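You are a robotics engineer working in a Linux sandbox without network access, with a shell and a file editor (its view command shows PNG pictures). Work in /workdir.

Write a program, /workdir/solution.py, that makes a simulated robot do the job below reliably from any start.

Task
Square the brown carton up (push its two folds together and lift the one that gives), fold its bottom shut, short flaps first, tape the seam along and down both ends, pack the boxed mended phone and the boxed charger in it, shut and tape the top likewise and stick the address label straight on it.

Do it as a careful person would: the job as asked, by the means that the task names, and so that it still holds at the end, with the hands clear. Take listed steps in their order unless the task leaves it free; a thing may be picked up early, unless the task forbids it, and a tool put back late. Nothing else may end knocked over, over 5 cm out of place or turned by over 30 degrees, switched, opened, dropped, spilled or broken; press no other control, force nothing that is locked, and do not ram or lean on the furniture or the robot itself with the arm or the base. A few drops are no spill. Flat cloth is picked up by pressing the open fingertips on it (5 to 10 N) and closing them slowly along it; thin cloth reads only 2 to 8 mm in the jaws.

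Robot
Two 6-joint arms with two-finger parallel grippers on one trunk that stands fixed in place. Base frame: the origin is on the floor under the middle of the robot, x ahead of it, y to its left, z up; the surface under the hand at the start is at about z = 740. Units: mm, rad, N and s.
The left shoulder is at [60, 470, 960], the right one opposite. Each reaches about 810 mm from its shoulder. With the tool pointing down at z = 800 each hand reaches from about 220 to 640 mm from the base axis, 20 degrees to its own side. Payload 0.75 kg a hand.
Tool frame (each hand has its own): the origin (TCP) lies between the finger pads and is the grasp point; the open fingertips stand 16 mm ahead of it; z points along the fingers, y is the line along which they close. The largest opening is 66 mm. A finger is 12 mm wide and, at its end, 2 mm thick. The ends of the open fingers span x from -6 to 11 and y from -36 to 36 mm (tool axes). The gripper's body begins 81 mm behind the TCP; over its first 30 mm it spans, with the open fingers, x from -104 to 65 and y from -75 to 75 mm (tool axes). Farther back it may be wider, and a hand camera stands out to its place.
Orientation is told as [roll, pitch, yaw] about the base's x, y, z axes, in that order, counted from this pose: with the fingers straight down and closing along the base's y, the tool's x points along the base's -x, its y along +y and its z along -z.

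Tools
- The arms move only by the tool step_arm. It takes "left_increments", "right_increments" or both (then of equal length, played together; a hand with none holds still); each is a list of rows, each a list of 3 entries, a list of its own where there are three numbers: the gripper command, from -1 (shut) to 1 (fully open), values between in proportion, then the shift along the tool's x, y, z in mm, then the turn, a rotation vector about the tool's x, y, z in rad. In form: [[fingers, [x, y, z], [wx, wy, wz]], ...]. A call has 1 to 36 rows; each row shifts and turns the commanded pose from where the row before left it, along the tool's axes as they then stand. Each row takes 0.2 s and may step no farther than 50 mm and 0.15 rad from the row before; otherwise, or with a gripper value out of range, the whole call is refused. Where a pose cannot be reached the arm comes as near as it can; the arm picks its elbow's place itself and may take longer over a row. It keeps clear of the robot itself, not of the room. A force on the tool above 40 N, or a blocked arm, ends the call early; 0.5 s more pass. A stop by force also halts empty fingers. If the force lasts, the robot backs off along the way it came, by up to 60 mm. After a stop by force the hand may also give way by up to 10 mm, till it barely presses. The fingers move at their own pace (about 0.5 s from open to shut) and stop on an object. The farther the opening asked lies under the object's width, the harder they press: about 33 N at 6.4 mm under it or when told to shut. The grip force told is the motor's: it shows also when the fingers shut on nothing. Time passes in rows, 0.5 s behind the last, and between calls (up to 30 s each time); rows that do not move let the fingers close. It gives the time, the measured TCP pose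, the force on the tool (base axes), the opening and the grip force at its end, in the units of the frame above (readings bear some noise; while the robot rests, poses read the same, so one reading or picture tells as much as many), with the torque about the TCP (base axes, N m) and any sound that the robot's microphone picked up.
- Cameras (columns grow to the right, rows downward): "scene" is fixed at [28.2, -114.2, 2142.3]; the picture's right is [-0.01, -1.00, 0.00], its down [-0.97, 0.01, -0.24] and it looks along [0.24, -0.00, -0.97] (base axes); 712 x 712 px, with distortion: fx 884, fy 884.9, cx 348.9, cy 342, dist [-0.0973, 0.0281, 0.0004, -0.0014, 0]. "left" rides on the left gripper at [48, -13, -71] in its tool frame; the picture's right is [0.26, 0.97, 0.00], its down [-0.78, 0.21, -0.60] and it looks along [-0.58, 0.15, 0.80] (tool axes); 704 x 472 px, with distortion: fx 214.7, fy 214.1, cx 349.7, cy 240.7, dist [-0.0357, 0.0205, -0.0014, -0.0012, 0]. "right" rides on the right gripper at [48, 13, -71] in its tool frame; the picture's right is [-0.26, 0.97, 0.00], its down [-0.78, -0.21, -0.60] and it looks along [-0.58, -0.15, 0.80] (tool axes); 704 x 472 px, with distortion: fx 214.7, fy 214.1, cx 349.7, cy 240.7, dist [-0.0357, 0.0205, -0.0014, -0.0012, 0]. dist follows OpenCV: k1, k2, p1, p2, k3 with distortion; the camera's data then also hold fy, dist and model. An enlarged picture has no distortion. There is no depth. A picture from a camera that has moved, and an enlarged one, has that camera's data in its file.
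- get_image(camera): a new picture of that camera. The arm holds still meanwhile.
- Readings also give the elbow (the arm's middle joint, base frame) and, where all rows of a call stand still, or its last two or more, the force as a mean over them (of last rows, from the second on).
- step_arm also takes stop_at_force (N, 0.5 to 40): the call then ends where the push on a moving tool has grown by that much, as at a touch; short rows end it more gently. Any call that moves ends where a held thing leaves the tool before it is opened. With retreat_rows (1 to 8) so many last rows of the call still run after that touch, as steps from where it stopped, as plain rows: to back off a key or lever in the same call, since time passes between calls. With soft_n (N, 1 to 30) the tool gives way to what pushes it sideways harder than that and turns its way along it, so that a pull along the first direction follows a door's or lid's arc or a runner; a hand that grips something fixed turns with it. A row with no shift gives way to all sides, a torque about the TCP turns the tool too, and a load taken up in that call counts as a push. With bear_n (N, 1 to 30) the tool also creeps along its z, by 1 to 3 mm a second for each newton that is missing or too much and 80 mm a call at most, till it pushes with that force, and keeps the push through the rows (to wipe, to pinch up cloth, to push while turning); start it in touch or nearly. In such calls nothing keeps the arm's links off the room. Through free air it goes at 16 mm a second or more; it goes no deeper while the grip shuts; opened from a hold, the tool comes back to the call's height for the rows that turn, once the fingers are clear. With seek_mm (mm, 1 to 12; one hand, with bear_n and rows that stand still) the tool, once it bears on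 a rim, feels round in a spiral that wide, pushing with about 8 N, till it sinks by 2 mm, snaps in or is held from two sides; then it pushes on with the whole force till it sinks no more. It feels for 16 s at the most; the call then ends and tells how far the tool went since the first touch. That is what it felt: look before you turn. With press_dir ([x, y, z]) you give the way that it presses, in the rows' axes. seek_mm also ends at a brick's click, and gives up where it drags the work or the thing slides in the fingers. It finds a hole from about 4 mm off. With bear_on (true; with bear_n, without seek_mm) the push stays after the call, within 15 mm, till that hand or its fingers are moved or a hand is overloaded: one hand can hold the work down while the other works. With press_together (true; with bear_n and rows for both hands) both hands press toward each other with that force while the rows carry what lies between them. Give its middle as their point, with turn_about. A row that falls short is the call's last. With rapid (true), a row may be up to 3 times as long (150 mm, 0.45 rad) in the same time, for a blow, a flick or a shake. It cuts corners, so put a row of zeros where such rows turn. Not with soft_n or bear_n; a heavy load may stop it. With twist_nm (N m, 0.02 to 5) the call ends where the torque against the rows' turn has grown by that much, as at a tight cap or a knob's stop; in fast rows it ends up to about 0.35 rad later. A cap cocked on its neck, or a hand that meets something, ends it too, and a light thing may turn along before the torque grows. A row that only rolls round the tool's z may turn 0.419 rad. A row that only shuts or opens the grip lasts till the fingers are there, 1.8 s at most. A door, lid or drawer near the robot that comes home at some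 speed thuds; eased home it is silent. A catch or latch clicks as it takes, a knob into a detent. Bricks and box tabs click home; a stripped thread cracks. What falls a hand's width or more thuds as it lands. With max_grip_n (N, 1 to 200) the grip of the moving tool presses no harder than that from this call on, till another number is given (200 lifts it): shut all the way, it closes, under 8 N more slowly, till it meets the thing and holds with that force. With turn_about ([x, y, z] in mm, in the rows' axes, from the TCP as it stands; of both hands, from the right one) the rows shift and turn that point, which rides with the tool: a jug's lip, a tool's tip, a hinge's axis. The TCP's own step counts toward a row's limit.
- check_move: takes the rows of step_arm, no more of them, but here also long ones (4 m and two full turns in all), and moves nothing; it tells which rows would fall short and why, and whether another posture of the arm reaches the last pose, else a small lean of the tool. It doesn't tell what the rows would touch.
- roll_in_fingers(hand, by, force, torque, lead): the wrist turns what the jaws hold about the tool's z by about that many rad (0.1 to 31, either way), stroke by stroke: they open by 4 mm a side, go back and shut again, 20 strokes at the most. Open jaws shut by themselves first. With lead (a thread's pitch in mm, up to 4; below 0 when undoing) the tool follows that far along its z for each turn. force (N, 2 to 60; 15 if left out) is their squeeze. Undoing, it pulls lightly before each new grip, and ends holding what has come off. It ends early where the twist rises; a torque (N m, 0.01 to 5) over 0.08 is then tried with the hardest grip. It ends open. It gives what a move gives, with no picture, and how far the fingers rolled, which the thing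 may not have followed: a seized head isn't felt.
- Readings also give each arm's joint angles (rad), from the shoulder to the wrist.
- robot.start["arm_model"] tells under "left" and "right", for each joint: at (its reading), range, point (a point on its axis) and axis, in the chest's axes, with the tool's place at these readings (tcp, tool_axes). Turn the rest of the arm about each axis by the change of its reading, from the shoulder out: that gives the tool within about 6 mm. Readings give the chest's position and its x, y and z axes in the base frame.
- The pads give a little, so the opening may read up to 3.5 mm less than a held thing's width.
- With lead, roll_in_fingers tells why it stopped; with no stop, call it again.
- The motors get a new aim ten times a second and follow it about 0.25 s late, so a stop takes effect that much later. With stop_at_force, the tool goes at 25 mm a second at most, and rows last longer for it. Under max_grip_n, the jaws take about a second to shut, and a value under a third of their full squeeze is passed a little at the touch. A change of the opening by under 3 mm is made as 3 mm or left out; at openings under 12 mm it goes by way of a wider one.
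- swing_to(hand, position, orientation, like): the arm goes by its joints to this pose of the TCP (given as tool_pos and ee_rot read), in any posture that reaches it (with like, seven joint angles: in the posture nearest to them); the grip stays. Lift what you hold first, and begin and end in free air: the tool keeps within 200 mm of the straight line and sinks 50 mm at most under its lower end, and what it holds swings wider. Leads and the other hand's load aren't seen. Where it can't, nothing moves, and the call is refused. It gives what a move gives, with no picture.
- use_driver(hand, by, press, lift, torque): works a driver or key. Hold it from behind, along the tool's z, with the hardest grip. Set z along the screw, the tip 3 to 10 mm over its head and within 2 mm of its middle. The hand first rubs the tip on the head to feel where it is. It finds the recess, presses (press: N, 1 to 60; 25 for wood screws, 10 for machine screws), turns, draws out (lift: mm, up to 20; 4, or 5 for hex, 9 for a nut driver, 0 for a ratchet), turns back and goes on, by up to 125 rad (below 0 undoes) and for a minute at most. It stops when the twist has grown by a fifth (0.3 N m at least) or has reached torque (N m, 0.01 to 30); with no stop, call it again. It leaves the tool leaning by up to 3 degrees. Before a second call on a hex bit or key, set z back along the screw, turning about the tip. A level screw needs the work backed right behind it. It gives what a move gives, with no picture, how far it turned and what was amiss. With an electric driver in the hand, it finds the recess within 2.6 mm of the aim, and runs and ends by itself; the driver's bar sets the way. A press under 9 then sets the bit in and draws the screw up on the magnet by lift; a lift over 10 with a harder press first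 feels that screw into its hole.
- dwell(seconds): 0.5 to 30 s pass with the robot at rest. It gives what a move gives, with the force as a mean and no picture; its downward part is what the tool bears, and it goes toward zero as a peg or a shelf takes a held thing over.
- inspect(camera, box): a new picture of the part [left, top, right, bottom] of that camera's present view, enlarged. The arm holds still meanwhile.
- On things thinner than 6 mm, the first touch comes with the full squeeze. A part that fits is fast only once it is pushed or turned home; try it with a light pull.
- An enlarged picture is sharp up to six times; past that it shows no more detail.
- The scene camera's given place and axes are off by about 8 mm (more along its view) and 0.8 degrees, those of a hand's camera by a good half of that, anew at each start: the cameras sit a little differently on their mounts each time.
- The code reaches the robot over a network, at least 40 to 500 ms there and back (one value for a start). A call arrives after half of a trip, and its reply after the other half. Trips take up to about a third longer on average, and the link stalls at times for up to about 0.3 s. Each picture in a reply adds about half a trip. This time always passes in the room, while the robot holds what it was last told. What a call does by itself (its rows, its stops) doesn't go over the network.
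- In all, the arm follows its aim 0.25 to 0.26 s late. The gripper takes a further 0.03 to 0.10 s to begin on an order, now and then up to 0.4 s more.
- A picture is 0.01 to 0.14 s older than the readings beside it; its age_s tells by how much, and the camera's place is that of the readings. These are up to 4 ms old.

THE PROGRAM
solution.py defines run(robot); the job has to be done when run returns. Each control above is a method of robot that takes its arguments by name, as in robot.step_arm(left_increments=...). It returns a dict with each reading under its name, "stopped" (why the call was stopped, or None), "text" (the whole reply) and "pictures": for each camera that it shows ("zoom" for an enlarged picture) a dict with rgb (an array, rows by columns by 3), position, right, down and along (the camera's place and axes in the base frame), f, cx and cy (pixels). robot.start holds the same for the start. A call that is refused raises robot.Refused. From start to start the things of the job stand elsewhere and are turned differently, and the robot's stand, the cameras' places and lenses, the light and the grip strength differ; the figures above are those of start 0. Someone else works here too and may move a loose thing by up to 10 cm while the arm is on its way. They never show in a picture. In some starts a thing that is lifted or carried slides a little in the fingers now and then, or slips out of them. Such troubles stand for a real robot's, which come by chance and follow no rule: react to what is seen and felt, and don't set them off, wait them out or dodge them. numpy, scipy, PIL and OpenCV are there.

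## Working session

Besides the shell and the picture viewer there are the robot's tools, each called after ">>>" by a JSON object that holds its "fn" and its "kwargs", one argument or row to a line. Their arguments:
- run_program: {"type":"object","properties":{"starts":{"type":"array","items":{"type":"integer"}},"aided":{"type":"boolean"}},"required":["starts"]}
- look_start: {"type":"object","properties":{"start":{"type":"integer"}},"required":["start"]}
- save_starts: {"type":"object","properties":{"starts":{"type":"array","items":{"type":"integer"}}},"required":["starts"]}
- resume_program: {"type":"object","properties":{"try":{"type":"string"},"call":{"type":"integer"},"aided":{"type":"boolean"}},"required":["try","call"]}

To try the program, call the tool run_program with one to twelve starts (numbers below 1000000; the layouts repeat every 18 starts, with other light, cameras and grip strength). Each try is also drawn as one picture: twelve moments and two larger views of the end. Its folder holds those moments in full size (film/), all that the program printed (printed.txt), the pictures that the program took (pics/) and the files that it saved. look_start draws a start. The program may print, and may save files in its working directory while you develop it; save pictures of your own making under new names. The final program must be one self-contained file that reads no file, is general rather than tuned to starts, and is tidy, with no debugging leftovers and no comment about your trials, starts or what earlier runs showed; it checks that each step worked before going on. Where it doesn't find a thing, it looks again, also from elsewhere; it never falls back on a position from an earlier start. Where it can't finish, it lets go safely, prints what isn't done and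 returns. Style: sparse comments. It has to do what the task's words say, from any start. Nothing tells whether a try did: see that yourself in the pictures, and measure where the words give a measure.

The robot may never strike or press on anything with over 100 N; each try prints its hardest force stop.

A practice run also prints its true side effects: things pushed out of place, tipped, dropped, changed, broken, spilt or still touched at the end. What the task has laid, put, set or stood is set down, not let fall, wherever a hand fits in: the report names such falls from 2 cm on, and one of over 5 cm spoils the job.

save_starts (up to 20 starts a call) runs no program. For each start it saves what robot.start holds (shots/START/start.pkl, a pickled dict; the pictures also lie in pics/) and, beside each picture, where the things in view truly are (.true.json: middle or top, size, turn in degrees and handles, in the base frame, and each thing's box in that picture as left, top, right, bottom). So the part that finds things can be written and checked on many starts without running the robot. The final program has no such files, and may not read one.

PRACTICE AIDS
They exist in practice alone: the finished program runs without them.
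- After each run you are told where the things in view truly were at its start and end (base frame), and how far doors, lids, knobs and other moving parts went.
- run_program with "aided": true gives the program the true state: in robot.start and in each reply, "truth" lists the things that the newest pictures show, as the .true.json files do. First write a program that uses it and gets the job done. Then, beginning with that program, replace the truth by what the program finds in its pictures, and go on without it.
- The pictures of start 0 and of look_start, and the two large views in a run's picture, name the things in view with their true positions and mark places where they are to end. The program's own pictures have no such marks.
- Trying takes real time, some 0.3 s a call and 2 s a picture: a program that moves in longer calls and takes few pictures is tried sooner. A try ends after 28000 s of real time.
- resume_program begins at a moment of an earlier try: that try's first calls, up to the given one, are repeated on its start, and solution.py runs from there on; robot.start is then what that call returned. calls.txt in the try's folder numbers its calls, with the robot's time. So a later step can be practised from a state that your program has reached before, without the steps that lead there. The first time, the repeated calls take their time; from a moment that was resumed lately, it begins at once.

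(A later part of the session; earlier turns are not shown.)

```bash
cd /workdir && cat src/b_cal.py src/e_fit.py
```

```text
# ------------------------------------------------------------- calibration

VIEWS = {'left': [[-.6, .52, .73, -.05, 1.94, .54], [-.23, .25, 1.87, -1.16, 1.13, 1.99],
                  [.4, -.04, 2.39, -.9, 1.2, 1.75], [.05, .24, 1.79, -.88, 1.35, -.54],
                  [-.53, .14, 2.01, -1.44, .83, -1.12], [-.61, -.03, 1.85, -.93, .36, .96],
                  [-1.38, -.25, 2.2, 1.13, .75, -1.13], [-1.3, -.07, 2.11, .88, 1.01, -2.26]],
         'right': [[1.59, -.3, 2.25, -1.17, 1.43, 1.36], [1.32, -.03, 2.39, -1.59, .45, 1.5],
                   [.73, .36, 1.11, -.44, 1.96, 2.03], [.42, .47, 1.03, .87, 1.6, .73],
                   [.02, .27, 1.85, .93, 1.29, -1.7], [-.54, .08, 2.33, 1.12, 1.63, .23],
                   [.6, .07, 2.16, 1.46, .52, .83], [-.37, -.72, 2.38, 1.05, 1.07, .39]]}
# Planes on which pictures are laid flat for matching: corner, step to the right, step down, size.
SHEETS = [(vec(780, 650, 785), vec(0, -1.1, 0), vec(-1.1, 0, 0), (1300, 600)),
          (vec(790, 150, 1060), vec(0, -1.1, 0), vec(-0.45, 0, -1), (720, 340))]
# Unknowns: camera shift, camera turn and, for an arm, joint offsets and shift of its base.
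UNKNOWNS = {'left': slice(0, 15), 'right': slice(15, 30), 'scene': slice(30, 36)}
SPREAD = np.r_[np.tile([3, 3, 7] + [.006] * 3 + [.02, .01, .01, .05, .03, .03, 4, 4, 1.5], 2), [8] * 3, [.012] * 3]


class View:
    """A picture with its camera; q holds the joint angles for a hand's camera."""

    def __init__(self, picture, camera, q=None):
        self.rgb, self.camera, self.q = picture['rgb'], camera, q
        u, _, vt = np.linalg.svd(np.c_[picture['right'], picture['down'], picture['along']])
        self.told = self.c, self.R = vec(*picture['position']), u @ vt
        self.f = vec(picture['f'], picture.get('fy', picture['f']))
        self.middle = vec(picture['cx'], picture['cy']) - 0.5
        self.dist = vec(*picture.get('dist', [0] * 5))
        self.size = vec(*self.rgb.shape[1::-1])

    def corrected(self, unknowns):
        (c, R), x = self.told, unknowns[UNKNOWNS[self.camera]]
        if self.q is None:
            return c + x[:3], R @ from_rotvec(x[3:6])
        (p0, R0), (p1, R1) = forward(self.camera, self.q), forward(self.camera, self.q + x[6:12])
        return p1 + x[12:] + R1 @ (R0.T @ (c - p0) + x[:3]), R1 @ R0.T @ R @ from_rotvec(x[3:6])

    def project(self, points):
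        d = (points - self.c) @ self.R
        x, y = np.moveaxis(np.clip(d[..., :2] / np.maximum(d[..., 2:], 1e-3), -3, 3), -1, 0)
        k1, k2, p1, p2, k3 = self.dist
        r = x * x + y * y
        return np.stack([x * k + 2 * p1 * x * y + p2 * (r + 2 * x * x),
                         y * k + p1 * (r + 2 * y * y) + 2 * p2 * x * y], -1) * self.f + self.middle

    def inside(self, pixels, border=0):
        return ((pixels > border) & (pixels < self.size - 1 - border)).all(-1)

    def reduced(self, k):
        view = copy(self)
        view.rgb = cv2.resize(self.rgb, None, fx=1 / k, fy=1 / k, interpolation=cv2.INTER_AREA)
        view.f, view.middle, view.size = self.f / k, (self.middle + 0.5) / k - 0.5, self.size / k
        return view

    def sheet(self, corner, right, down, size):
        """The picture laid onto a plane, and where that plane is in view."""
        i, j = np.meshgrid(np.arange(size[0]), np.arange(size[1]))
        pixels = self.project(corner + i[..., None] * right + j[..., None] * down).astype(np.float32)
        return cv2.remap(self.rgb, pixels, None, cv2.INTER_CUBIC, borderMode=cv2.BORDER_REPLICATE), self.inside(pixels)


def features(view, sheet):
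    """Rays (camera axes) to the picture's corners and blobs, and what they look like."""
    image, seen = view.sheet(*sheet)
    image = cv2.cvtColor(image, cv2.COLOR_RGB2GRAY)
    sift = cv2.SIFT_create(1200, contrastThreshold=0.02)
    found = sift.detect(image, cv2.erode(seen.astype(np.uint8), np.ones((9, 9))))
    found = {(round(k.pt[0]), round(k.pt[1])): k for k in found if k.size < 14}
    if len(found) < 5:
        return None
    found, looks = sift.compute(image, [cv2.KeyPoint(*k.pt, k.size, 0, k.response, k.octave) for k in found.values()])
    xy = np.array([k.pt for k in found]) - 0.25
    rays = (sheet[0] + xy[:, :1] * sheet[1] + xy[:, 1:] * sheet[2] - view.c) @ view.R
    return unit(rays), np.sqrt(looks / np.maximum(looks.sum(1, keepdims=True), 1))


def meet(c1, d1, c2, d2):
    """How far two rays miss each other, how far along each that is, and the sine between them."""
    n = np.cross(d1, d2)
    nn = np.maximum((n * n).sum(-1), 1e-9)
    b = c2 - c1
    return (b * n).sum(-1) / np.sqrt(nn), (np.cross(b, d2) * n).sum(-1) / nn, (np.cross(b, d1) * n).sum(-1) / nn, np.sqrt(nn)


def matches(views):
    """Rows of: two views, and the ray in each to one and the same feature."""
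    out = []
    for sheet in SHEETS:
        found = [features(view, sheet) for view in views]
        for i, j in product(range(len(views)), repeat=2):
            if j >= i or not found[i] or not found[j] or views[i].camera == views[j].camera == 'scene':
                continue
            likeness = found[i][1] @ found[j][1].T
            best = likeness.argmax(1)
            second, first = np.sqrt(np.maximum(2 - 2 * np.sort(likeness, 1)[:, -2:], 0)).T
            rays = found[i][0], found[j][0][best]
            miss, t1, t2, sine = meet(views[i].c, rays[0] @ views[i].R.T, views[j].c, rays[1] @ views[j].R.T)
            height = views[i].c[2] + t1 * (rays[0] @ views[i].R[2])
            good = np.flatnonzero((first < 0.8 * second) & (first < 0.5) & (likeness.argmax(0)[best] == np.arange(len(best)))
                                  & (abs(miss) < 70) & (t1 > 90) & (t2 > 90) & (abs(height - 875) < 275) & (sine > 0.15))
            if len(good) >= 4:
                out += [(i, j, *rays[0][k], *rays[1][k]) for k in good[np.argsort(first[good])][:60]]
    return np.array(out).reshape(-1, 8)


def calibrate(views):
    """The errors of joints and cameras that make the views agree, and how many matches bear them out."""
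    pairs = matches(views)
    first, second = pairs[:, :2].T.astype(int)
    focal = vec(*[min(view.f[0], 2000) for view in views])

    def misses(x):
        c, R = map(np.array, zip(*[view.corrected(x) for view in views]))
        miss, t1, t2, _ = meet(c[first], np.einsum('nij,nj->ni', R[first], pairs[:, 2:5]),
                               c[second], np.einsum('nij,nj->ni', R[second], pairs[:, 5:]))
        return miss, np.sqrt((t1 / focal[first]) ** 2 + (t2 / focal[second]) ** 2 + 1)

    x = np.zeros(len(SPREAD))
    for scale in (12, 6, 3, 1.5, 1, 0.6, 0.4, 0.4, 0.4):
        miss, noise = misses(x)
        weight = 1 / (1 + (miss / noise / scale) ** 2) / noise / max(scale, 1)
        J = np.array([(misses(x + dx)[0] - miss) * weight / 0.01 for dx in np.diag(SPREAD * 0.01)]).T
        x = x - SPREAD * np.linalg.solve(J.T @ J + np.eye(len(x)), J.T @ (miss * weight) + x / SPREAD)
    miss, noise = misses(x)
    return x, (abs(miss) < noise).sum()


class Eyes:
    """Takes pictures, with the cameras' places put right."""

    def __init__(self, rig):
        self.rig = rig
        self.errors = np.zeros(len(SPREAD))
        self.whole = View(rig.robot.start['pictures']['scene'], 'scene')

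    def view(self, picture, camera):
        view = View(picture, camera, self.rig.arm[camera].q if camera in SIDES else None)
        view.c, view.R = view.corrected(self.errors)
        return view

    def picture(self, camera):
        return self.view(self.rig.call('get_image', camera=camera)['pictures'][camera], camera)

    def zoom(self, centre, half, whole=None):
        """An enlarged part of the scene camera's view, or of the given one."""
        whole = whole if whole and whole.camera in SIDES else self.whole
        reach = min(half * whole.f[0] / norm(centre - whole.c), whole.size.min() / 2 - 1)
        middle = np.clip(whole.project(centre), reach, whole.size - reach)
        box = [int(k) for k in np.r_[middle - reach, middle + reach]]
        return self.view(self.rig.call('inspect', camera=whole.camera, box=box)['pictures']['zoom'], whole.camera)

    def calibrate(self):
        rig = self.rig
        rig.glide(PARK)
        views = [self.zoom(vec(480, 80, 780), 330), self.zoom(vec(520, -340, 780), 330)]
        for goals in zip(*VIEWS.values()):
            rig.glide({side: vec(*q) for side, q in zip(SIDES, goals)})
            views += [self.picture(side) for side in SIDES]
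        rig.glide(PARK)
        self.errors, support = calibrate(views)
        if support < 300:
            raise Failed('the cameras could not be calibrated')
        for side, arm in rig.arm.items():
            arm.offsets, arm.shift = np.split(self.errors[UNKNOWNS[side]][6:], [6])
            rig.swing(side, PARK[side])
        for view in views + [self.whole]:
            view.c, view.R = view.corrected(self.errors)
        return views


# ----------------------------------------------- fitting shapes to pictures

CORNERS = np.array(list(product((-1, 1), repeat=3)))
EDGES = np.array([(i, j) for i in range(8) for j in range(i) if i ^ j in (1, 2, 4)])

FAINT, NOISE_K = 0.012, 3

Shape = namedtuple('Shape', 'boxes lines', defaults=(np.zeros((0, 2, 3)),))
Fit = namedtuple('Fit', 'x score count')


def segments(shape):
    return np.vstack([shape.lines] + [(box.centre + CORNERS * box.half @ box.R.T)[EDGES] for box in shape.boxes])


def ring(centre, R, radius, count=16):
    points = centre + np.array([heading(a) for a in np.linspace(0, 360, count + 1)]) * radius @ R.T
    return np.stack([points[:-1], points[1:]], 1)


def hidden(points, eye, boxes, balls=()):
    """Which points lie behind boxes or balls."""
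    out = np.zeros(points.shape[:-1], bool)
    for box in boxes:
        t = np.array([side * (box.half - 0.4) - (points - box.centre) @ box.R for side in (-1, 1)]) / ((eye - points) @ box.R + 1e-9)
        out |= np.maximum(t.min(0).max(-1), 0) < np.minimum(t.max(0).min(-1), 1)
    rays, far = unit(points - eye), norm(points - eye)
    for *centre, radius in balls:
        along = rays @ (centre - eye)
        out |= norm(centre - eye) ** 2 - along ** 2 + (along - np.clip(along, 0, far)) ** 2 < radius ** 2
    return out


def tones(rgb):
    """Brightness and two colour differences, all independent of the light's strength."""
    r, g, b = np.moveaxis(np.log(cv2.GaussianBlur(rgb.astype(np.float32), (0, 0), 0.7) + 15), -1, 0)
    return np.dstack([(r + g + b) / 3, 2 * (r - g), 1.2 * (g - b)])


def sample(image, pixels):
    flat = pixels.reshape(-1, 2).astype(np.float32)
    padded = np.vstack([flat, np.zeros((-len(flat) % 1000, 2), np.float32)]).reshape(-1, 1000, 2)
    values = cv2.remap(image, padded, None, cv2.INTER_LINEAR).reshape(padded.shape[0] * 1000, -1)
    return values[:len(flat)].reshape(pixels.shape[:-1] + (-1,))


class Edges:
    """The edges in a view, but for those behind the given boxes and balls."""

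    def __init__(self, view, boxes=(), balls=()):
        self.view, self.image = view, tones(view.rgb)
        self.boxes, self.balls = list(boxes), [ball for ball in balls if norm(ball[:3] - view.c) > ball[3] + 5]

    def sees(self, points, boxes=()):
        return self.view.inside(self.view.project(points), 4) & ~hidden(points, self.view.c, self.boxes + list(boxes), self.balls)

    def at(self, points):
        return sample(self.image, self.view.project(points))

    def pieces(self, shape, length):
        """The shape's edges in short pieces: the segment and the stretch of it for each one that is in view."""
        lines = segments(shape)
        counts = np.round(norm(lines[:, 1] - lines[:, 0]) / length + 0.1).astype(int)
        index = np.repeat(np.arange(len(lines)), counts)
        t = (np.concatenate([np.arange(n) for n in counts])[:, None] + np.linspace(0.1, 0.9, 9)) / counts[index, None]
        points = on_lines(lines, index, t[:, ::4])
        pixels = self.view.project(points)
        seen = self.sees(points, shape.boxes).all(1) & (norm(pixels[:, 2] - pixels[:, 0]) > 4)
        if len(shape.boxes) > 1:
            seen &= (gaps_to(shape.boxes, np.c_[points[:, 1], np.zeros(len(t))][:, None]) < 0.5).sum(1) < 2
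        return index[seen], t[seen]

    def peaks(self, pixels, normals, reach):
        """Offsets and strengths of the edges that run along each piece."""
        offsets = np.arange(-16, 17)
        profile = sample(self.image, pixels[:, :, None] + normals[:, None, None] * offsets[:, None]).mean(1)
        slope = norm(profile[:, 2:] - profile[:, :-2]) / 2
        before, here, after = slope[:, :-2], slope[:, 1:-1], slope[:, 2:]
        faint = FAINT ** 2 + (NOISE_K * np.percentile(slope, 30, axis=1, keepdims=True)) ** 2
        strength = (here > before) * (here >= after) * (abs(offsets[2:-2]) <= reach) * here ** 2 / (here ** 2 + faint)
        places = offsets[2:-2] + np.clip((after - before) / (4 * here - 2 * after - 2 * before + 1e-9), -0.5, 0.5)
        best = np.argsort(-strength, 1)[:, :8]
        return np.take_along_axis(places, best, 1), np.take_along_axis(strength, best, 1)

    def linearised(self, shapes, reach, length):
        """Per piece: how it shifts from the first shape to the others, and the edges near it."""
        index, t = self.pieces(shapes[0], length)
        if not len(index):
            return None
        pixels = self.view.project(on_lines(segments(shapes[0]), index, t))
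        normals = unit(pixels[:, -1] - pixels[:, 0]) @ [[0, 1], [-1, 0]]
        shifts = [((self.view.project(on_lines(segments(shape), index, t[:, 4:5]))[:, 0] - pixels[:, 4]) * normals).sum(1)
                  for shape in shapes[1:]]
        return np.array(shifts).reshape(-1, len(index)).T, *self.peaks(pixels, normals, reach)

    def directions(self, centre):
        """Each pixel's nearby edges as a vector of twice their angle; none where a level is hidden."""
        scale, level = self.view.f[0] / norm(self.view.c - centre), grid(centre, 450, 6)
        dy, dx = np.gradient(cv2.GaussianBlur(self.image, (0, 0), 1), axis=(0, 1))
        energy = cv2.GaussianBlur((dx * dx + dy * dy).sum(-1), (0, 0), 3) + (FAINT / 2) ** 2
        for pixel in self.view.project(level[hidden(level, self.view.c, self.boxes, self.balls)]).astype(int):
            cv2.circle(energy, pixel.tolist(), int(16 * scale + 1), 1e9, -1)
        return cv2.GaussianBlur(np.dstack([(dx * dx - dy * dy).sum(-1), 2 * (dx * dy).sum(-1)]) / energy[..., None], (0, 0), 2.5 * scale)


def on_lines(lines, index, t):
    return lines[index, None, 0] + (lines[index, None, 1] - lines[index, None, 0]) * t[..., None]


def refine(pictures, shape, x, spread, rounds=((14, 2.5), (8, 1.5), (5, 0.9)), length=12, guess=None):
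    """The parameters near x at which the shape's edges best lie on those of the pictures."""
    random, spread = np.random.default_rng(0), vec(*spread)
    x, guess = vec(*x), vec(*x if guess is None else guess)
    for reach, width in rounds:
        shapes = [shape(*x + dx) for dx in np.vstack([0 * x, np.diag(spread * 0.05)])]
        parts = [part for picture in pictures for part in [picture.linearised(shapes, reach, length)] if part]
        if not parts:
            return Fit(x, 0, 0)
        J, places, strengths = map(np.vstack, zip(*parts))
        grid = np.arange(-4 * reach - 4, 4 * reach + 5) / 4
        table = (strengths[..., None] * np.exp(-0.5 * ((grid - places[..., None]) / width) ** 2)).max(1)
        table[:, [0, -1]] = 0

        def support(steps):
            columns = np.clip(np.rint((steps @ J.T / 0.05 - grid[0]) * 4).astype(int), 0, len(grid) - 1)
            return table[np.arange(len(J)), columns].sum(-1)

        step, scatter = 0 * x, np.eye(len(x)) * min(1, reach / 10) ** 2
        for _ in range(9):
            steps = np.vstack([step, random.multivariate_normal(step, scatter, 500)])
            gain = support(steps) - 0.5 * ((steps + (x - guess) / spread) ** 2).sum(1)
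            best = steps[np.argsort(-gain)[:40]]
            step, scatter = best[0], np.cov(best.T) * 1.2 + np.eye(len(x)) * 1e-5
        x = x + step * spread
    return Fit(x, support(step) / (len(J) + 6), len(J))


def grid(centre, reach, step=5, axes=np.eye(3)):
    """Level points around a centre, as far as reach along the first two axes."""
    i, j = np.meshgrid(*[np.arange(-(k // step), k // step + 1) * step for k in np.broadcast_to(reach, 2)], indexing='ij')
    return centre + i[..., None] * axes[:, 0] + j[..., None] * axes[:, 1]


def search(picture, shape, places, azimuths, count=4):
    """The likeliest x, y and azimuth for a shape that keeps its form."""
    view, centre = picture.view, np.median(places, 0)
    field = picture.directions(centre)
    found = []
    for az in azimuths:
        placed = shape(*centre[:2], az)
        index, t = picture.pieces(placed, 12)
        if len(index) > 10:
            ends = on_lines(segments(placed), index, t[:, 3:6:2])[::len(index) // 100 + 1]
            dx, dy = unit(np.diff(view.project(ends), axis=1)[:, 0]).T
            along = sample(field, view.project(ends.mean(1) + (places - centre)[:, None])) * np.c_[dy * dy - dx * dx, -2 * dx * dy]
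            scores = along.sum(2).mean(1)
            found += [(scores[k], *places[k, :2], az) for k in np.argsort(-scores)[:25]]
    out = []
    for _, *x in sorted(found, reverse=True):
        if len(out) < count and all(norm((vec(*x) - other) * (1, 1, 1.5)) > 18 for other in out):
            out.append(x)
    return out
```

```bash
cd /workdir && cat src/c_things.py src/d_plan.py
```

```text
# ------------------------------------------------------------------ things

CARD, FLAP, FLAT_TOP = 3.6, 75.5, 12.6
HALF_LONG, HALF_WIDE, HALF_HIGH = 110.0, 75.0, 50.5
RIM_UPRIGHT = TABLE + 2 * HALF_HIGH + 1.5
RIM_ON_FLAPS = TABLE + 2 * HALF_HIGH + FLAP
FLOOR = TABLE + 8
ITEMS = {'charger': vec(85, 50, 30), 'phone': vec(140, 45, 50)}
LABEL, LABEL_HEIGHT = vec(115, 76.5), 75.0

# The gun's axes: from the handle's end towards the head, towards the roll, and off the side plate.
ROLLER, ROLL, GRASP, GUN_MIDDLE = vec(295, -33.5, 0), vec(190, 26, 0), vec(112, 0, 0), vec(153.5, 17, 0)
GUN_WEIGHT = 4.3

Frame = namedtuple('Frame', 'p R')
SQUARE_HOLD = Frame(-DOWN @ GRASP, DOWN)


class Placed:
    """A carton's place on the table: u runs along its long walls, v across them."""

    @property
    def u(self):
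        return heading(self.az)

    @property
    def v(self):
        return heading(self.az + 90)

    def at(self, along, aside=0, up=0):
        return vec(self.x, self.y, self.level + up) + self.u * along + self.v * aside

    def towards(self, goal, t):
        x, y, az = (1 - t) * vec(*self[:3]) + t * vec(*goal[:3])
        return self._replace(x=x, y=y, az=az)

    def off(self, other):
        return max(np.hypot(self.x - other.x, self.y - other.y), 2 * abs(wrap(self.az - other.az, 180)))


class Lying(Placed, namedtuple('Lying', 'x y az angle')):
    """On the long wall whose middle is at x, y; the walls' angle is 2 when flat and 90 when square."""
    level = TABLE

    def fold(self, angle):
        c, s = cos_sin(angle)
        return self.at(HALF_LONG + 2 * HALF_WIDE * c, 0, 2 * HALF_WIDE * s)

    def hull(self):
        c, s = np.multiply(cos_sin(self.angle), HALF_WIDE)
        return Box(self.at(c, 0, s + 2), turn(Z, self.az), vec(HALF_LONG + abs(c) + CARD * s / HALF_WIDE, HALF_HIGH + FLAP, s + CARD))


class Standing(Placed, namedtuple('Standing', 'x y az level shorts longs skew', defaults=((0, 0), (0, 0), 0))):
    """On end, with the rim at level; the upper flaps' angles (-u, +u and -v, +v) are 0 upright and 90 shut."""

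    def facing(self, az):
        """The same carton, with u taken the way that lies nearer to az."""
        order = 1 if abs(wrap(self.az - az)) <= 90 else -1
        return self._replace(az=az + wrap(self.az - az, 180), shorts=self.shorts[::order], longs=self.longs[::order])

    def hull(self):
        top = self.level + max(CARD, FLAP * cos_sin(min(self.shorts + self.longs, key=abs))[0] + 2)
        splay = max(0, -FLAP * cos_sin(min(self.longs))[1])
        return flat_box(self.x, self.y, self.az, 2 * (HALF_LONG + CARD), 2 * (HALF_WIDE + CARD + splay), top)


def gun_boxes(gun):
    return {'gun': Box(gun.p + gun.R @ vec(153.5, -15, 0), gun.R, vec(153.5, 31, 29)),
            'roll': Box(gun.p + gun.R @ ROLL, gun.R, vec(48, 53, 29))}


def gun_balls(held=SQUARE_HOLD):
    roll = [(*ROLL + heading(a) * 36 + Z * z, 21) for a in range(0, 360, 45) for z in (-13, 13)]
    head = [(s, t, z, 18) for s, t in ((262, -8), (293, -30)) for z in (-14, 14)]
    balls = np.array([(s, 0, 0, 16) for s in (10, 35, 60, 85)] + roll + head, float)
    return np.c_[held.p + balls[:, :3] @ held.R.T, balls[:, 3]]


def box_balls(held, half):
    radius = half[1:].max()
    return np.array([(*held.p + held.R[:, 0] * s, radius * 1.2) for s in np.linspace(-1, 1, 5) * (half[0] - radius / 2)])


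def feeder_box(label):
    return flat_box(*(label.p + label.R[:, 0] * 26)[:2], azimuth(label.R[:, 0]), 118, 120, TABLE + LABEL_HEIGHT)


def outline(box, spacing=30):
    """Points along a box's edges, as balls without a radius."""
    points = []
    for k in range(3):
        t = np.linspace(-1, 1, int(2 * box.half[k] / spacing) + 2)
        points += [np.roll(np.c_[t, np.full((len(t), 2), corner)], k, 1) for corner in product((-1, 1), repeat=2)]
    points = box.centre + np.vstack(points) * box.half @ box.R.T
    return np.c_[points, np.zeros(len(points))]


# -------------------------------------------------------------- hand poses

def held_pose(origin, axes, held, grip=None, push=ZERO):
    """The hand's pose that gives a held thing this place and these axes."""
    R = axes @ held.R.T
    return Pose(origin - R @ held.p, R, grip, push)


def drag_poses(flat, grasp, height=0, force=0):
    """Both hands' fingertips on the flat carton; grasp tells how the left hand leans and is turned."""
    az, tilt, mount = grasp
    return (tip(flat.at(-80, 0, 9 + height), hand(lean(heading(az), tilt), heading(az), X * mount), -1.0, -Z * force),
            tip(flat.at(170, 0, FLAT_TOP + height), hand(lean(Y, 12), Y, X), -1.0, -Z * force))


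def fold_poses(flat, angle, squeeze, left_lean, right_lean, mount):
    """The left fingertip on the table behind one fold, a right finger's pad against the other."""
    u = flat.u
    R = hand(lean(-u, right_lean), u, flat.v)
    pad = flat.fold(angle) + Z * 5 - u * (0.6 * squeeze - 2)
    return (tip(flat.at(0.4 * squeeze - HALF_LONG - 2), hand(lean(u, left_lean), u, flat.v * mount), -1.0),
            tip(pad + R[:, 1] * 33, R, 1.0))


# Walls' angle, how much closer than the folds the hands are sent, and the hands' leans.
RAISING = [(7, 28, 28, 12), (14, 28, 28, 14), (22, 24, 28, 16), (30, 20, 28, 16), (40, 14, 28, 16),
           (50, 10, 30, 16), (60, 7, 33, 14), (70, 6, 38, 12), (80, 5, 42, 10), (88, 5, 45, 8)]


def top_pose(flat, angle, press, tilt=-20, grip=-0.6):
    """The right fingertips on the upper long wall."""
    R, gap = hand(lean(flat.u, tilt), flat.u, flat.v), 33 * (grip + 1)
    height = 2 * CARD - press + max(0, gap * R[2, 1])
    return tip(flat.fold(angle) - flat.u * 67 + Z * height - R[:, 1] * gap / 2, R, grip)


def clamp_poses(middle, axis, half, gap, back, closing, tilt):
    """Both hands' fingertips against two opposite walls; the left hand pushes along the axis."""
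    c, s = cos_sin(tilt)
    return tuple(tip(middle - d * (half + CARD + gap + 6 * abs(s)), hand(d * c - back[0] * s, closing, back[1]), 0.3)
                 for d in (axis, -axis))


def carrying(pose, keys, hover, leave):
    """A way for both hands, with the carton's hull: hover, close in, clamp, carry, let go and leave."""
    (angle, height, t), (last_angle, last_height, last_t) = keys[0], keys[-1]
    return zip(*[pose(angle, height + rise, t, gap) for rise, gap in (hover, (0, hover[1]), (0, 10))],
               *[pose(*key, -6) for key in keys],
               *[pose(last_angle, last_height + rise, last_t, gap) for rise, gap in ((0, 10), leave)])


def carried(start, goal, t, height):
    x, y = (1 - t) * start[:2] + t * vec(goal.x, goal.y)
    return vec(x, y, TABLE + height)


def standing_way(tube, goal):
    """The tube, clamped by its end walls and tipped so that its bottom comes up."""
    def pose(angle, height, t, gap):
        R = turn(Z, tube.az + t * (goal.az - tube.az)) @ turn(X, -angle)
        middle = carried(tube.at(HALF_WIDE * cos_sin(tube.angle)[0]), goal, t, height)
        back = R @ unit(Z - Y)
        return (clamp_poses(middle + R @ vec(0, -15, 25), R[:, 0], HALF_LONG, gap, (back, back), R @ (Y + Z), 10),
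                Box(middle, R, vec(HALF_LONG + CARD, HALF_HIGH + FLAP, HALF_WIDE + CARD)))
    return carrying(pose, [(0, 78.6, 0), (0, 100, 0), (15, 135, 0.1), (30, 155, 0.3), (45, 165, 0.5), (60, 165, 0.7),
                           (75, 160, 0.9), (90, 140, 1), (90, 126, 1)], (40, 30), (30, 40))


def flipping_way(carton, goal):
    """The carton, clamped by its long walls and rolled over."""
    def pose(angle, height, t, gap):
        R = turn(Z, carton.az + t * (goal.az - carton.az)) @ turn(Y, -angle)
        middle, up = carried(carton.at(0), goal, t, height), R[:, 2]
        return (clamp_poses(middle - up * 5, -R[:, 1], HALF_WIDE, gap, (up, -up), R[:, 0], 12 - 24 * angle / 180),
                Box(middle - up * 36, R, vec(HALF_LONG + CARD, HALF_WIDE + CARD, 90)))
    return carrying(pose, [(0, 126, 0), (0, 150, 0), (0, 195, 0), (15, 200, 0.1), (30, 200, 0.2), (45, 200, 0.3), (90, 190, 0.6),
                           (135, 165, 0.9), (160, 125, 1), (180, 69, 1), (180, 54, 1)], (40, 20), (40, 25))


def shifting_way(carton, goal):
    """The carton, clamped high on its long walls and set down elsewhere."""
    def pose(_, height, t, gap):
        now = carton.towards(goal, t)
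        return clamp_poses(now.at(0, 0, height - 20), -now.v, HALF_WIDE, gap, (Z, -Z), now.u, 22), now.hull()
    return carrying(pose, [(0, 0, 0), (0, 12, 0), (0, 12, 1), (0, 0, 1)], (40, 25), (40, 25))


def short_poses(carton, angle, radius=40, off=0):
    c, s = cos_sin(angle)
    tilt = np.interp(angle, [0, 90, 120, 150, 170], [32, 18, 12, 2, 0])
    return tuple(tip(carton.at(0, 20, -CARD) + out * HALF_LONG + (Z * c - out * s) * radius + (out * c + Z * s) * (4 + off),
                     hand(lean(-out, tilt) + carton.v * 0.18, carton.u, carton.v), -1.0) for out in (-carton.u, carton.u))


def long_poses(carton, angle, radius=46, off=0):
    c, s = cos_sin(angle)
    return tuple(tip(carton.at(0) + out * HALF_WIDE + (Z * c - out * s) * radius + (out * c + Z * s) * (5 + off),
                     hand(lean(-out, 42), carton.v, carton.u), -1.0) for out in (carton.v, -carton.v))


def splay_poses(carton, aside, up, tilt):
    return tuple(tip(carton.at(0, 0, up) + out * aside, hand(lean(-out, tilt), carton.u, out), 0.3)
                 for out in (carton.v, -carton.v))


SPLAYING = [(60, 120, 25), (44, 90, 25), (44, 52, 25), (62, 52, 22), (89, 53, 12), (107, 45, 8), (118, 35, 8),
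            (107, 45, 8), (89, 53, 12), (70, 95, 25)]


def swivel_pose(carton, goal, flap, mount, t, height=0, grip=-1.0, along=0):
    """A long flap (0: -v, 1: +v) pinched to drag the carton round to the goal: hand pose and its hull."""
    now = carton.towards(goal, t)
    out = now.v * (2 * flap - 1)
    c, s = cos_sin(carton.longs[flap])
    up = Z * c - out * s
    point = now.at(along) + out * (HALF_WIDE + CARD / 2) + up * (50 + height)
    return tip(point, hand(-up, out, across(out) * mount), grip), now.hull()


def item_grasp(item, way_round, tilt, roll):
    """From above across the item's width: the hand's pose, and the item's place in that hand."""
    axes = turn(Z, azimuth(item.R[:, 0]) + way_round) @ turn(X, roll)
    pose = tip(item.centre + axes @ vec(10, 0, item.half[2] - 16), axes @ hand(lean(X, tilt), Y, X), 1.0)
    return pose, Frame(pose.R.T @ (item.centre - pose.p), pose.R.T @ axes)


def hold_pose(carton, height=0, force=0, aside=False):
    """Two left fingertips on the long flaps: astride the seam, or beside it to let the roller by."""
    d = heading(carton.az + (-85 if aside else -42))
    point = carton.at(-20, 54, 7 + height) if aside else carton.at(-45, 0, 7 + height)
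    return tip(point, hand(lean(d, 45), across(d), Z), 1.0, -(Z + carton.u * 0.15 * aside) * force)


def lift_way(gun, held=SQUARE_HOLD):
    """Rolls the gun up on its head, since it would swing in the fingers if it were lifted flat."""
    way = []
    for roll, pitch, yaw, *shift in [(0, 0, 0), (0, 6, 0), (15, 14, 0), (30, 20, -4), (45, 24, -8), (55, 26, -12), (62, 28, -16),
                                     (65, 30, -20, -20, 10, 35), (80, 50, -25, -70, 60, 100), (90, 75, -25, -110, 130, 170)]:
        axes = gun.R @ turn(Z, yaw) @ turn(Y, pitch) @ turn(X, roll)
        low = 29 * abs(axes[2, 2]) + 12 * norm(axes[2, :2])
        roller = vec(*(gun.p + gun.R @ ROLLER)[:2], TABLE + low) + vec(*shift or ZERO)
        way.append(held_pose(roller - axes @ ROLLER, axes, held))
    return way


def roller_pose(carton, held, along, up, tilt, wring=0, push=ZERO, yaw=0):
    """The roller on the seam's line, with the gun hanging in the seam's plane; the hand is wrung on beyond that."""
    s = lean(carton.u, tilt)
    axes = turn(Z, yaw) @ np.c_[s, np.cross(-carton.v, s), -carton.v]
    pose = held_pose(carton.at(along, 0, up) - axes @ ROLLER, axes, held, -1.0, push)
    return pose._replace(R=turn(axes[:, 2], wring) @ pose.R)


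TAPING = [(138, -25, 0), (138, -52, 0), (124, -52, 0, -20), (124, 24, 0), (30, 16, 3), (-50, 16, 16), (-108, 17, 22), (-122, 17, 45),
          (-133, 3, 62), (-134, -16, 63), (-124, -48, 56, 15), (-125, -49, 38, 15), (-142, -40, 40), (-150, 40, 40), (-100, 80, 20)]


def label_pose(centre, long_axis, skew, depth, height, pitch, grip=None):
    """The fingers one above the other at the label's free end, and turned by skew against it."""
    d = turn(Z, skew) @ long_axis
    c, s = cos_sin(pitch)
    return tip(centre - long_axis * (LABEL[0] / 2 - 15) + d * (depth - 15) + Z * height, hand(d * c - Z * s, Z, across(d)), grip)


def dab_pose(carton, along, aside, height, force=0):
    return tip(carton.at(along, aside, 8 + height), hand(lean(carton.v, 25), carton.u, Z), -0.2, -Z * force)


# ---------------------------------------------------------------- planning

Layout = namedtuple('Layout', 'flat items gun label boxes front clutter')
Spots = namedtuple('Spots', 'flat stood bottom taped flipped pack top')
SPLAYED, SHUT, LABEL_ASIDE, LABEL_SKEWS = (-20, -20), (90, 90), 30, (0, -10, -20)
PLAIN_GRASPS = [(0, 12, 0), (180, 12, 0)]
ALL_GRASPS = [(way_round, tilt, roll) for tilt, roll, way_round in product((12, 25, 38), (0, -12, 12), (0, 180))]
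PREFERRED = Spots(Lying(365, -120, -90, 2), Standing(380, -110, -90, RIM_ON_FLAPS), Standing(375, -150, 2, RIM_ON_FLAPS),
                  Standing(375, -150, 2, RIM_ON_FLAPS, SHUT, SHUT), Standing(380, -110, 0, RIM_UPRIGHT),
                  Standing(340, 0, -90, RIM_UPRIGHT, longs=SPLAYED), Standing(385, -150, 1, RIM_UPRIGHT))


def shortfall(value, wanted, unit_):
    return (np.maximum(wanted - value, 0) / unit_) ** 2


class Planner:
    """Chooses where on the table each stage is done, so that the hands reach it and keep off things."""

    def __init__(self, rig, layout):
        self.arm, self.layout = rig.arm, layout
        self.boxes = dict(layout.boxes, platform=PLATFORM, **gun_boxes(layout.gun))
        self.swept, self.room = [], None

    def way(self, side, way, load=None, skip=(), more=(), room=20):
        """The cost of a hand's way: little room in the joints, or little room to things."""
        arm = self.arm[side]
        q = max(arm.along(way), key=lambda q: joint_margin(q).min())
        balls = arm.balls(q, way[0].grip, load).reshape(-1, 4)
        self.swept.append(balls)
        boxes = [box for name, box in self.boxes.items() if name not in skip] + list(more)
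        return shortfall(joint_margin(q).min(), 0.25, 0.08) + shortfall(gaps_to(boxes, balls), room, 8).sum()

    def ways(self, pairs):
        return sum(self.way(side, way) for side, way in zip(SIDES, zip(*pairs)))

    def bodies(self, hulls):
        balls = np.vstack([outline(hull) for hull in hulls])
        self.swept.append(balls)
        return shortfall(gaps_to(self.boxes.values(), balls), 20, 6).sum()

    def rests(self, carton, overhang):
        near = outline(carton.hull(), 999)[:, 0].min()
        return self.bodies([carton.hull()]) + shortfall(near, self.layout.front - overhang, 8)

    def choose(self, options, cost):
        """The cheapest option, with a liking for the early ones, and its cost."""
        mark = len(self.swept)
        best = options[np.argmin([cost(option) + 0.3 * k for k, option in enumerate(options)])]
        del self.swept[mark:]
        return best, cost(best)

    def drag_grasp(self, flat, goal):
        return self.choose([(az, tilt, mount) for tilt, az, mount in product((33, 45), (-70, -50, -90), (1, -1))],
                           lambda grasp: self.ways([drag_poses(flat.towards(goal, t), grasp) for t in (0, 0.5, 1)]))

    def fold_mount(self, flat):
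        return self.choose((1, -1), lambda mount: self.ways([fold_poses(flat, *k, mount) for k in [(2, -20, 28, 12)] + RAISING[3::3]]))

    def swivel_mount(self, side, carton, goal, flap):
        return self.choose((1, -1), lambda mount: self.way(side, [swivel_pose(carton, goal, flap, mount, t, 60 * (t in (0, 1)))[0]
                                                                  for t in np.linspace(0, 1, 5)]))

    def label_skew(self, carton):
        label, place = self.layout.label, carton.at(0, LABEL_ASIDE, CARD)
        costs = [self.way('left', [label_pose(label.p, label.R[:, 0], skew, *k, 0) for k in ((-30, 50, 30), (15, 0, 15))], skip=['feeder'])
                 + self.way('left', [label_pose(place, carton.u, skew, *k, 24, -0.6) for k in ((15, 70), (15, 5), (-30, 30))])
                 + abs(skew) / 40 for skew in LABEL_SKEWS]
        return LABEL_SKEWS[np.argmin(costs)], min(costs)

    def squaring(self, flat):
        slide = [self.layout.flat.towards(flat, t) for t in (0.5, 1)]
        return (self.fold_mount(flat)[1] + self.rests(flat, 35) + self.bodies([k.hull() for k in slide]) / 4
                + self.way('right', [top_pose(flat, 100, 10, 12, 1), top_pose(flat, 100, 10, 12), top_pose(flat, 131, 8)]))

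    def standing(self, flat, stood):
        poses, hulls = standing_way(flat._replace(angle=90), stood)
        return self.ways(poses) + self.bodies(hulls[3:-2:2])

    def shorts(self, carton):
        return self.ways([short_poses(carton, *k) for k in ((0, 60, 35), (90,), (170,))]) + self.rests(carton, 10)

    def swivel(self, side, carton, goal, flap):
        hulls = [swivel_pose(carton, goal, flap, 1, t)[1] for t in np.linspace(0, 1, 7)[1:-1]]
        near = min(outline(hull, 999)[:, 0].min() for hull in hulls)
        return self.swivel_mount(side, carton, goal, flap)[1] + self.bodies(hulls) + shortfall(near, self.layout.front - 25, 8)

    def sealing(self, carton):
        way = [roller_pose(carton, SQUARE_HOLD, *k, yaw=-1) for k in TAPING]
        stretch = max(norm((pose.p - SHOULDER['right'])[:2]) for pose in way)
        return (self.ways([long_poses(carton, *k) for k in ((-20, 55, 45), (90,))]) + self.rests(carton, 0)
                + self.way('left', [hold_pose(carton, 58), hold_pose(carton), hold_pose(carton, aside=True)])
                + self.way('right', way, gun_balls(), skip=('gun', 'roll')) + shortfall(-stretch, -585, 12))

    def flipping(self, taped, flipped):
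        poses, hulls = flipping_way(taped, flipped)
        return (self.ways(poses) + self.bodies(hulls[3:-2:2]) + self.rests(flipped._replace(longs=SPLAYED), 10)
                + self.ways([splay_poses(flipped, *k) for k in SPLAYING[::3]]))

    def packing(self, carton):
        way = [item_grasp(Box(carton.at(*k), turn(Z, carton.az + 90), ITEMS['phone'] / 2), *PLAIN_GRASPS[0])[0]
               for k in ((-18, 0, 115), (38, 0, -70))]
        return (self.shorts(carton) + self.way('left', way, skip=ITEMS)
                + sum(self.grasp(name, self.boxes[name], carton.hull())[1] for name in ITEMS if name in self.boxes))

    def labelling(self, carton):
        return self.sealing(carton) + self.label_skew(carton)[1] + self.way('right', [dab_pose(carton, a, LABEL_ASIDE, 40) for a in (-40, 40)])

    def packed(self, stage):
        """A stage's cost when the items no longer lie on the table."""
        def cost(*spots):
            boxes, self.boxes = self.boxes, {name: box for name, box in self.boxes.items() if name not in ITEMS}
            total, self.boxes = stage(*spots), boxes
            return total
        return cost

    def stages(self):
        """Each stage's cost, with the spots that it depends on."""
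        return [(self.squaring, 0), (self.standing, 0, 1), (self.shorts, 1), (lambda a, b: self.swivel('right', a, b, 0), 1, 2),
                (self.sealing, 2), (lambda a, b: a.off(b) / 20, 2, 3), (self.flipping, 3, 4),
                (lambda a, b: self.swivel('left', a._replace(longs=SPLAYED), b.facing(90), 1), 4, 5),
                (self.packing, 5), (self.packed(lambda a, b: self.swivel('left', a.facing(90), b, 1)), 5, 6),
                (self.packed(self.labelling), 6)]

    def improve(self, spots, steps, span):
        spots, known = list(spots), {}

        def cost(k, spot):
            trial = spots[:k] + [spot] + spots[k + 1:]
            total = (spot.off(PREFERRED[k]) / 100) ** 2 + ((spot.az - PREFERRED[k].az) / 15) ** 2
            for i, (stage, *needs) in enumerate(self.stages()):
                if k in needs:
                    key = (i, *[trial[n] for n in needs])
                    if key not in known:
                        known[key] = stage(*key[1:])
                    total += known[key]
            self.swept.clear()
            return total

        for step, k in product(steps, range(len(spots))):
            spot, offsets = spots[k], np.arange(-span, span + 1) * step
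            spot = min([spot._replace(x=spot.x + dx, y=spot.y + dy) for dx in (0, step, -step) for dy in offsets], key=lambda s: cost(k, s))
            spots[k] = min([spot._replace(az=spot.az + d) for d in (0, 2.5, -2.5)], key=lambda s: cost(k, s))
        return Spots(*spots)

    def grasp(self, name, item, hull, options=PLAIN_GRASPS):
        def cost(option):
            pose = item_grasp(item, *option)[0]
            return (self.way('left', [moved(pose, Z * 70), pose], skip=[name], more=[hull], room=10)
                    + 0.5 * (1 + pose.R[:, 0] @ heading(-20)))
        return self.choose(options, cost)

    def parking(self, name, item, carton):
        """Where an item is out of the work's way; where it lies, if that will do."""
        others = [box for other, box in self.boxes.items() if other != name]
        if gaps_to([item], self.room)[0] > 12 and self.grasp(name, item, carton.hull())[1] < 3:
            return item
        best = np.inf, None
        places = [item._replace(centre=vec(x, y, item.centre[2]), R=turn(Z, az))
                  for x, y, az in product(range(210, 560, 15), range(60, 480, 15), (0, -30, -60, -90, 30, 60))]
        for place in sorted(places, key=lambda place: norm(place.centre - item.centre)):
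            cost = norm(place.centre - item.centre) / 100
            if cost > best[0]:
                break
            needs = [place._replace(half=half) for half in (place.half + 5, vec(25, 50, place.half[2]))]
            if gaps_to(needs, self.layout.clutter).min() > 2:
                cost += shortfall(gaps_to(others, np.vstack([outline(box, 15) for box in needs])), 15, 6).sum()
                if cost < best[0]:
                    cost += shortfall(gaps_to([place], self.room)[0], 20, 12)
                if cost < best[0]:
                    best = min(best, (cost + self.grasp(name, place, carton.hull())[1], place), key=lambda k: k[0])
        if best[1] is None:
            raise Failed(f'no room to set the {name} aside')
        return best[1]

    def arrange(self):
        """The carton's spots, and the items' places meanwhile."""
        spots = self.improve(self.improve(PREFERRED, (40, 40), 4), (20, 20, 10), 1)
        for stage, *needs in self.stages()[:9]:
            stage(*[spots[n] for n in needs])
        room = np.vstack(self.swept)
        self.room = room[room[:, 2] - room[:, 3] < TABLE + 80]
        for name in ('phone', 'charger'):
            self.boxes[name] = self.parking(name, self.layout.items[name], spots.pack)
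        spots = self.improve(spots, (10, 10, 10), 1)
        return spots, {name: self.boxes.pop(name) for name in ITEMS}
```

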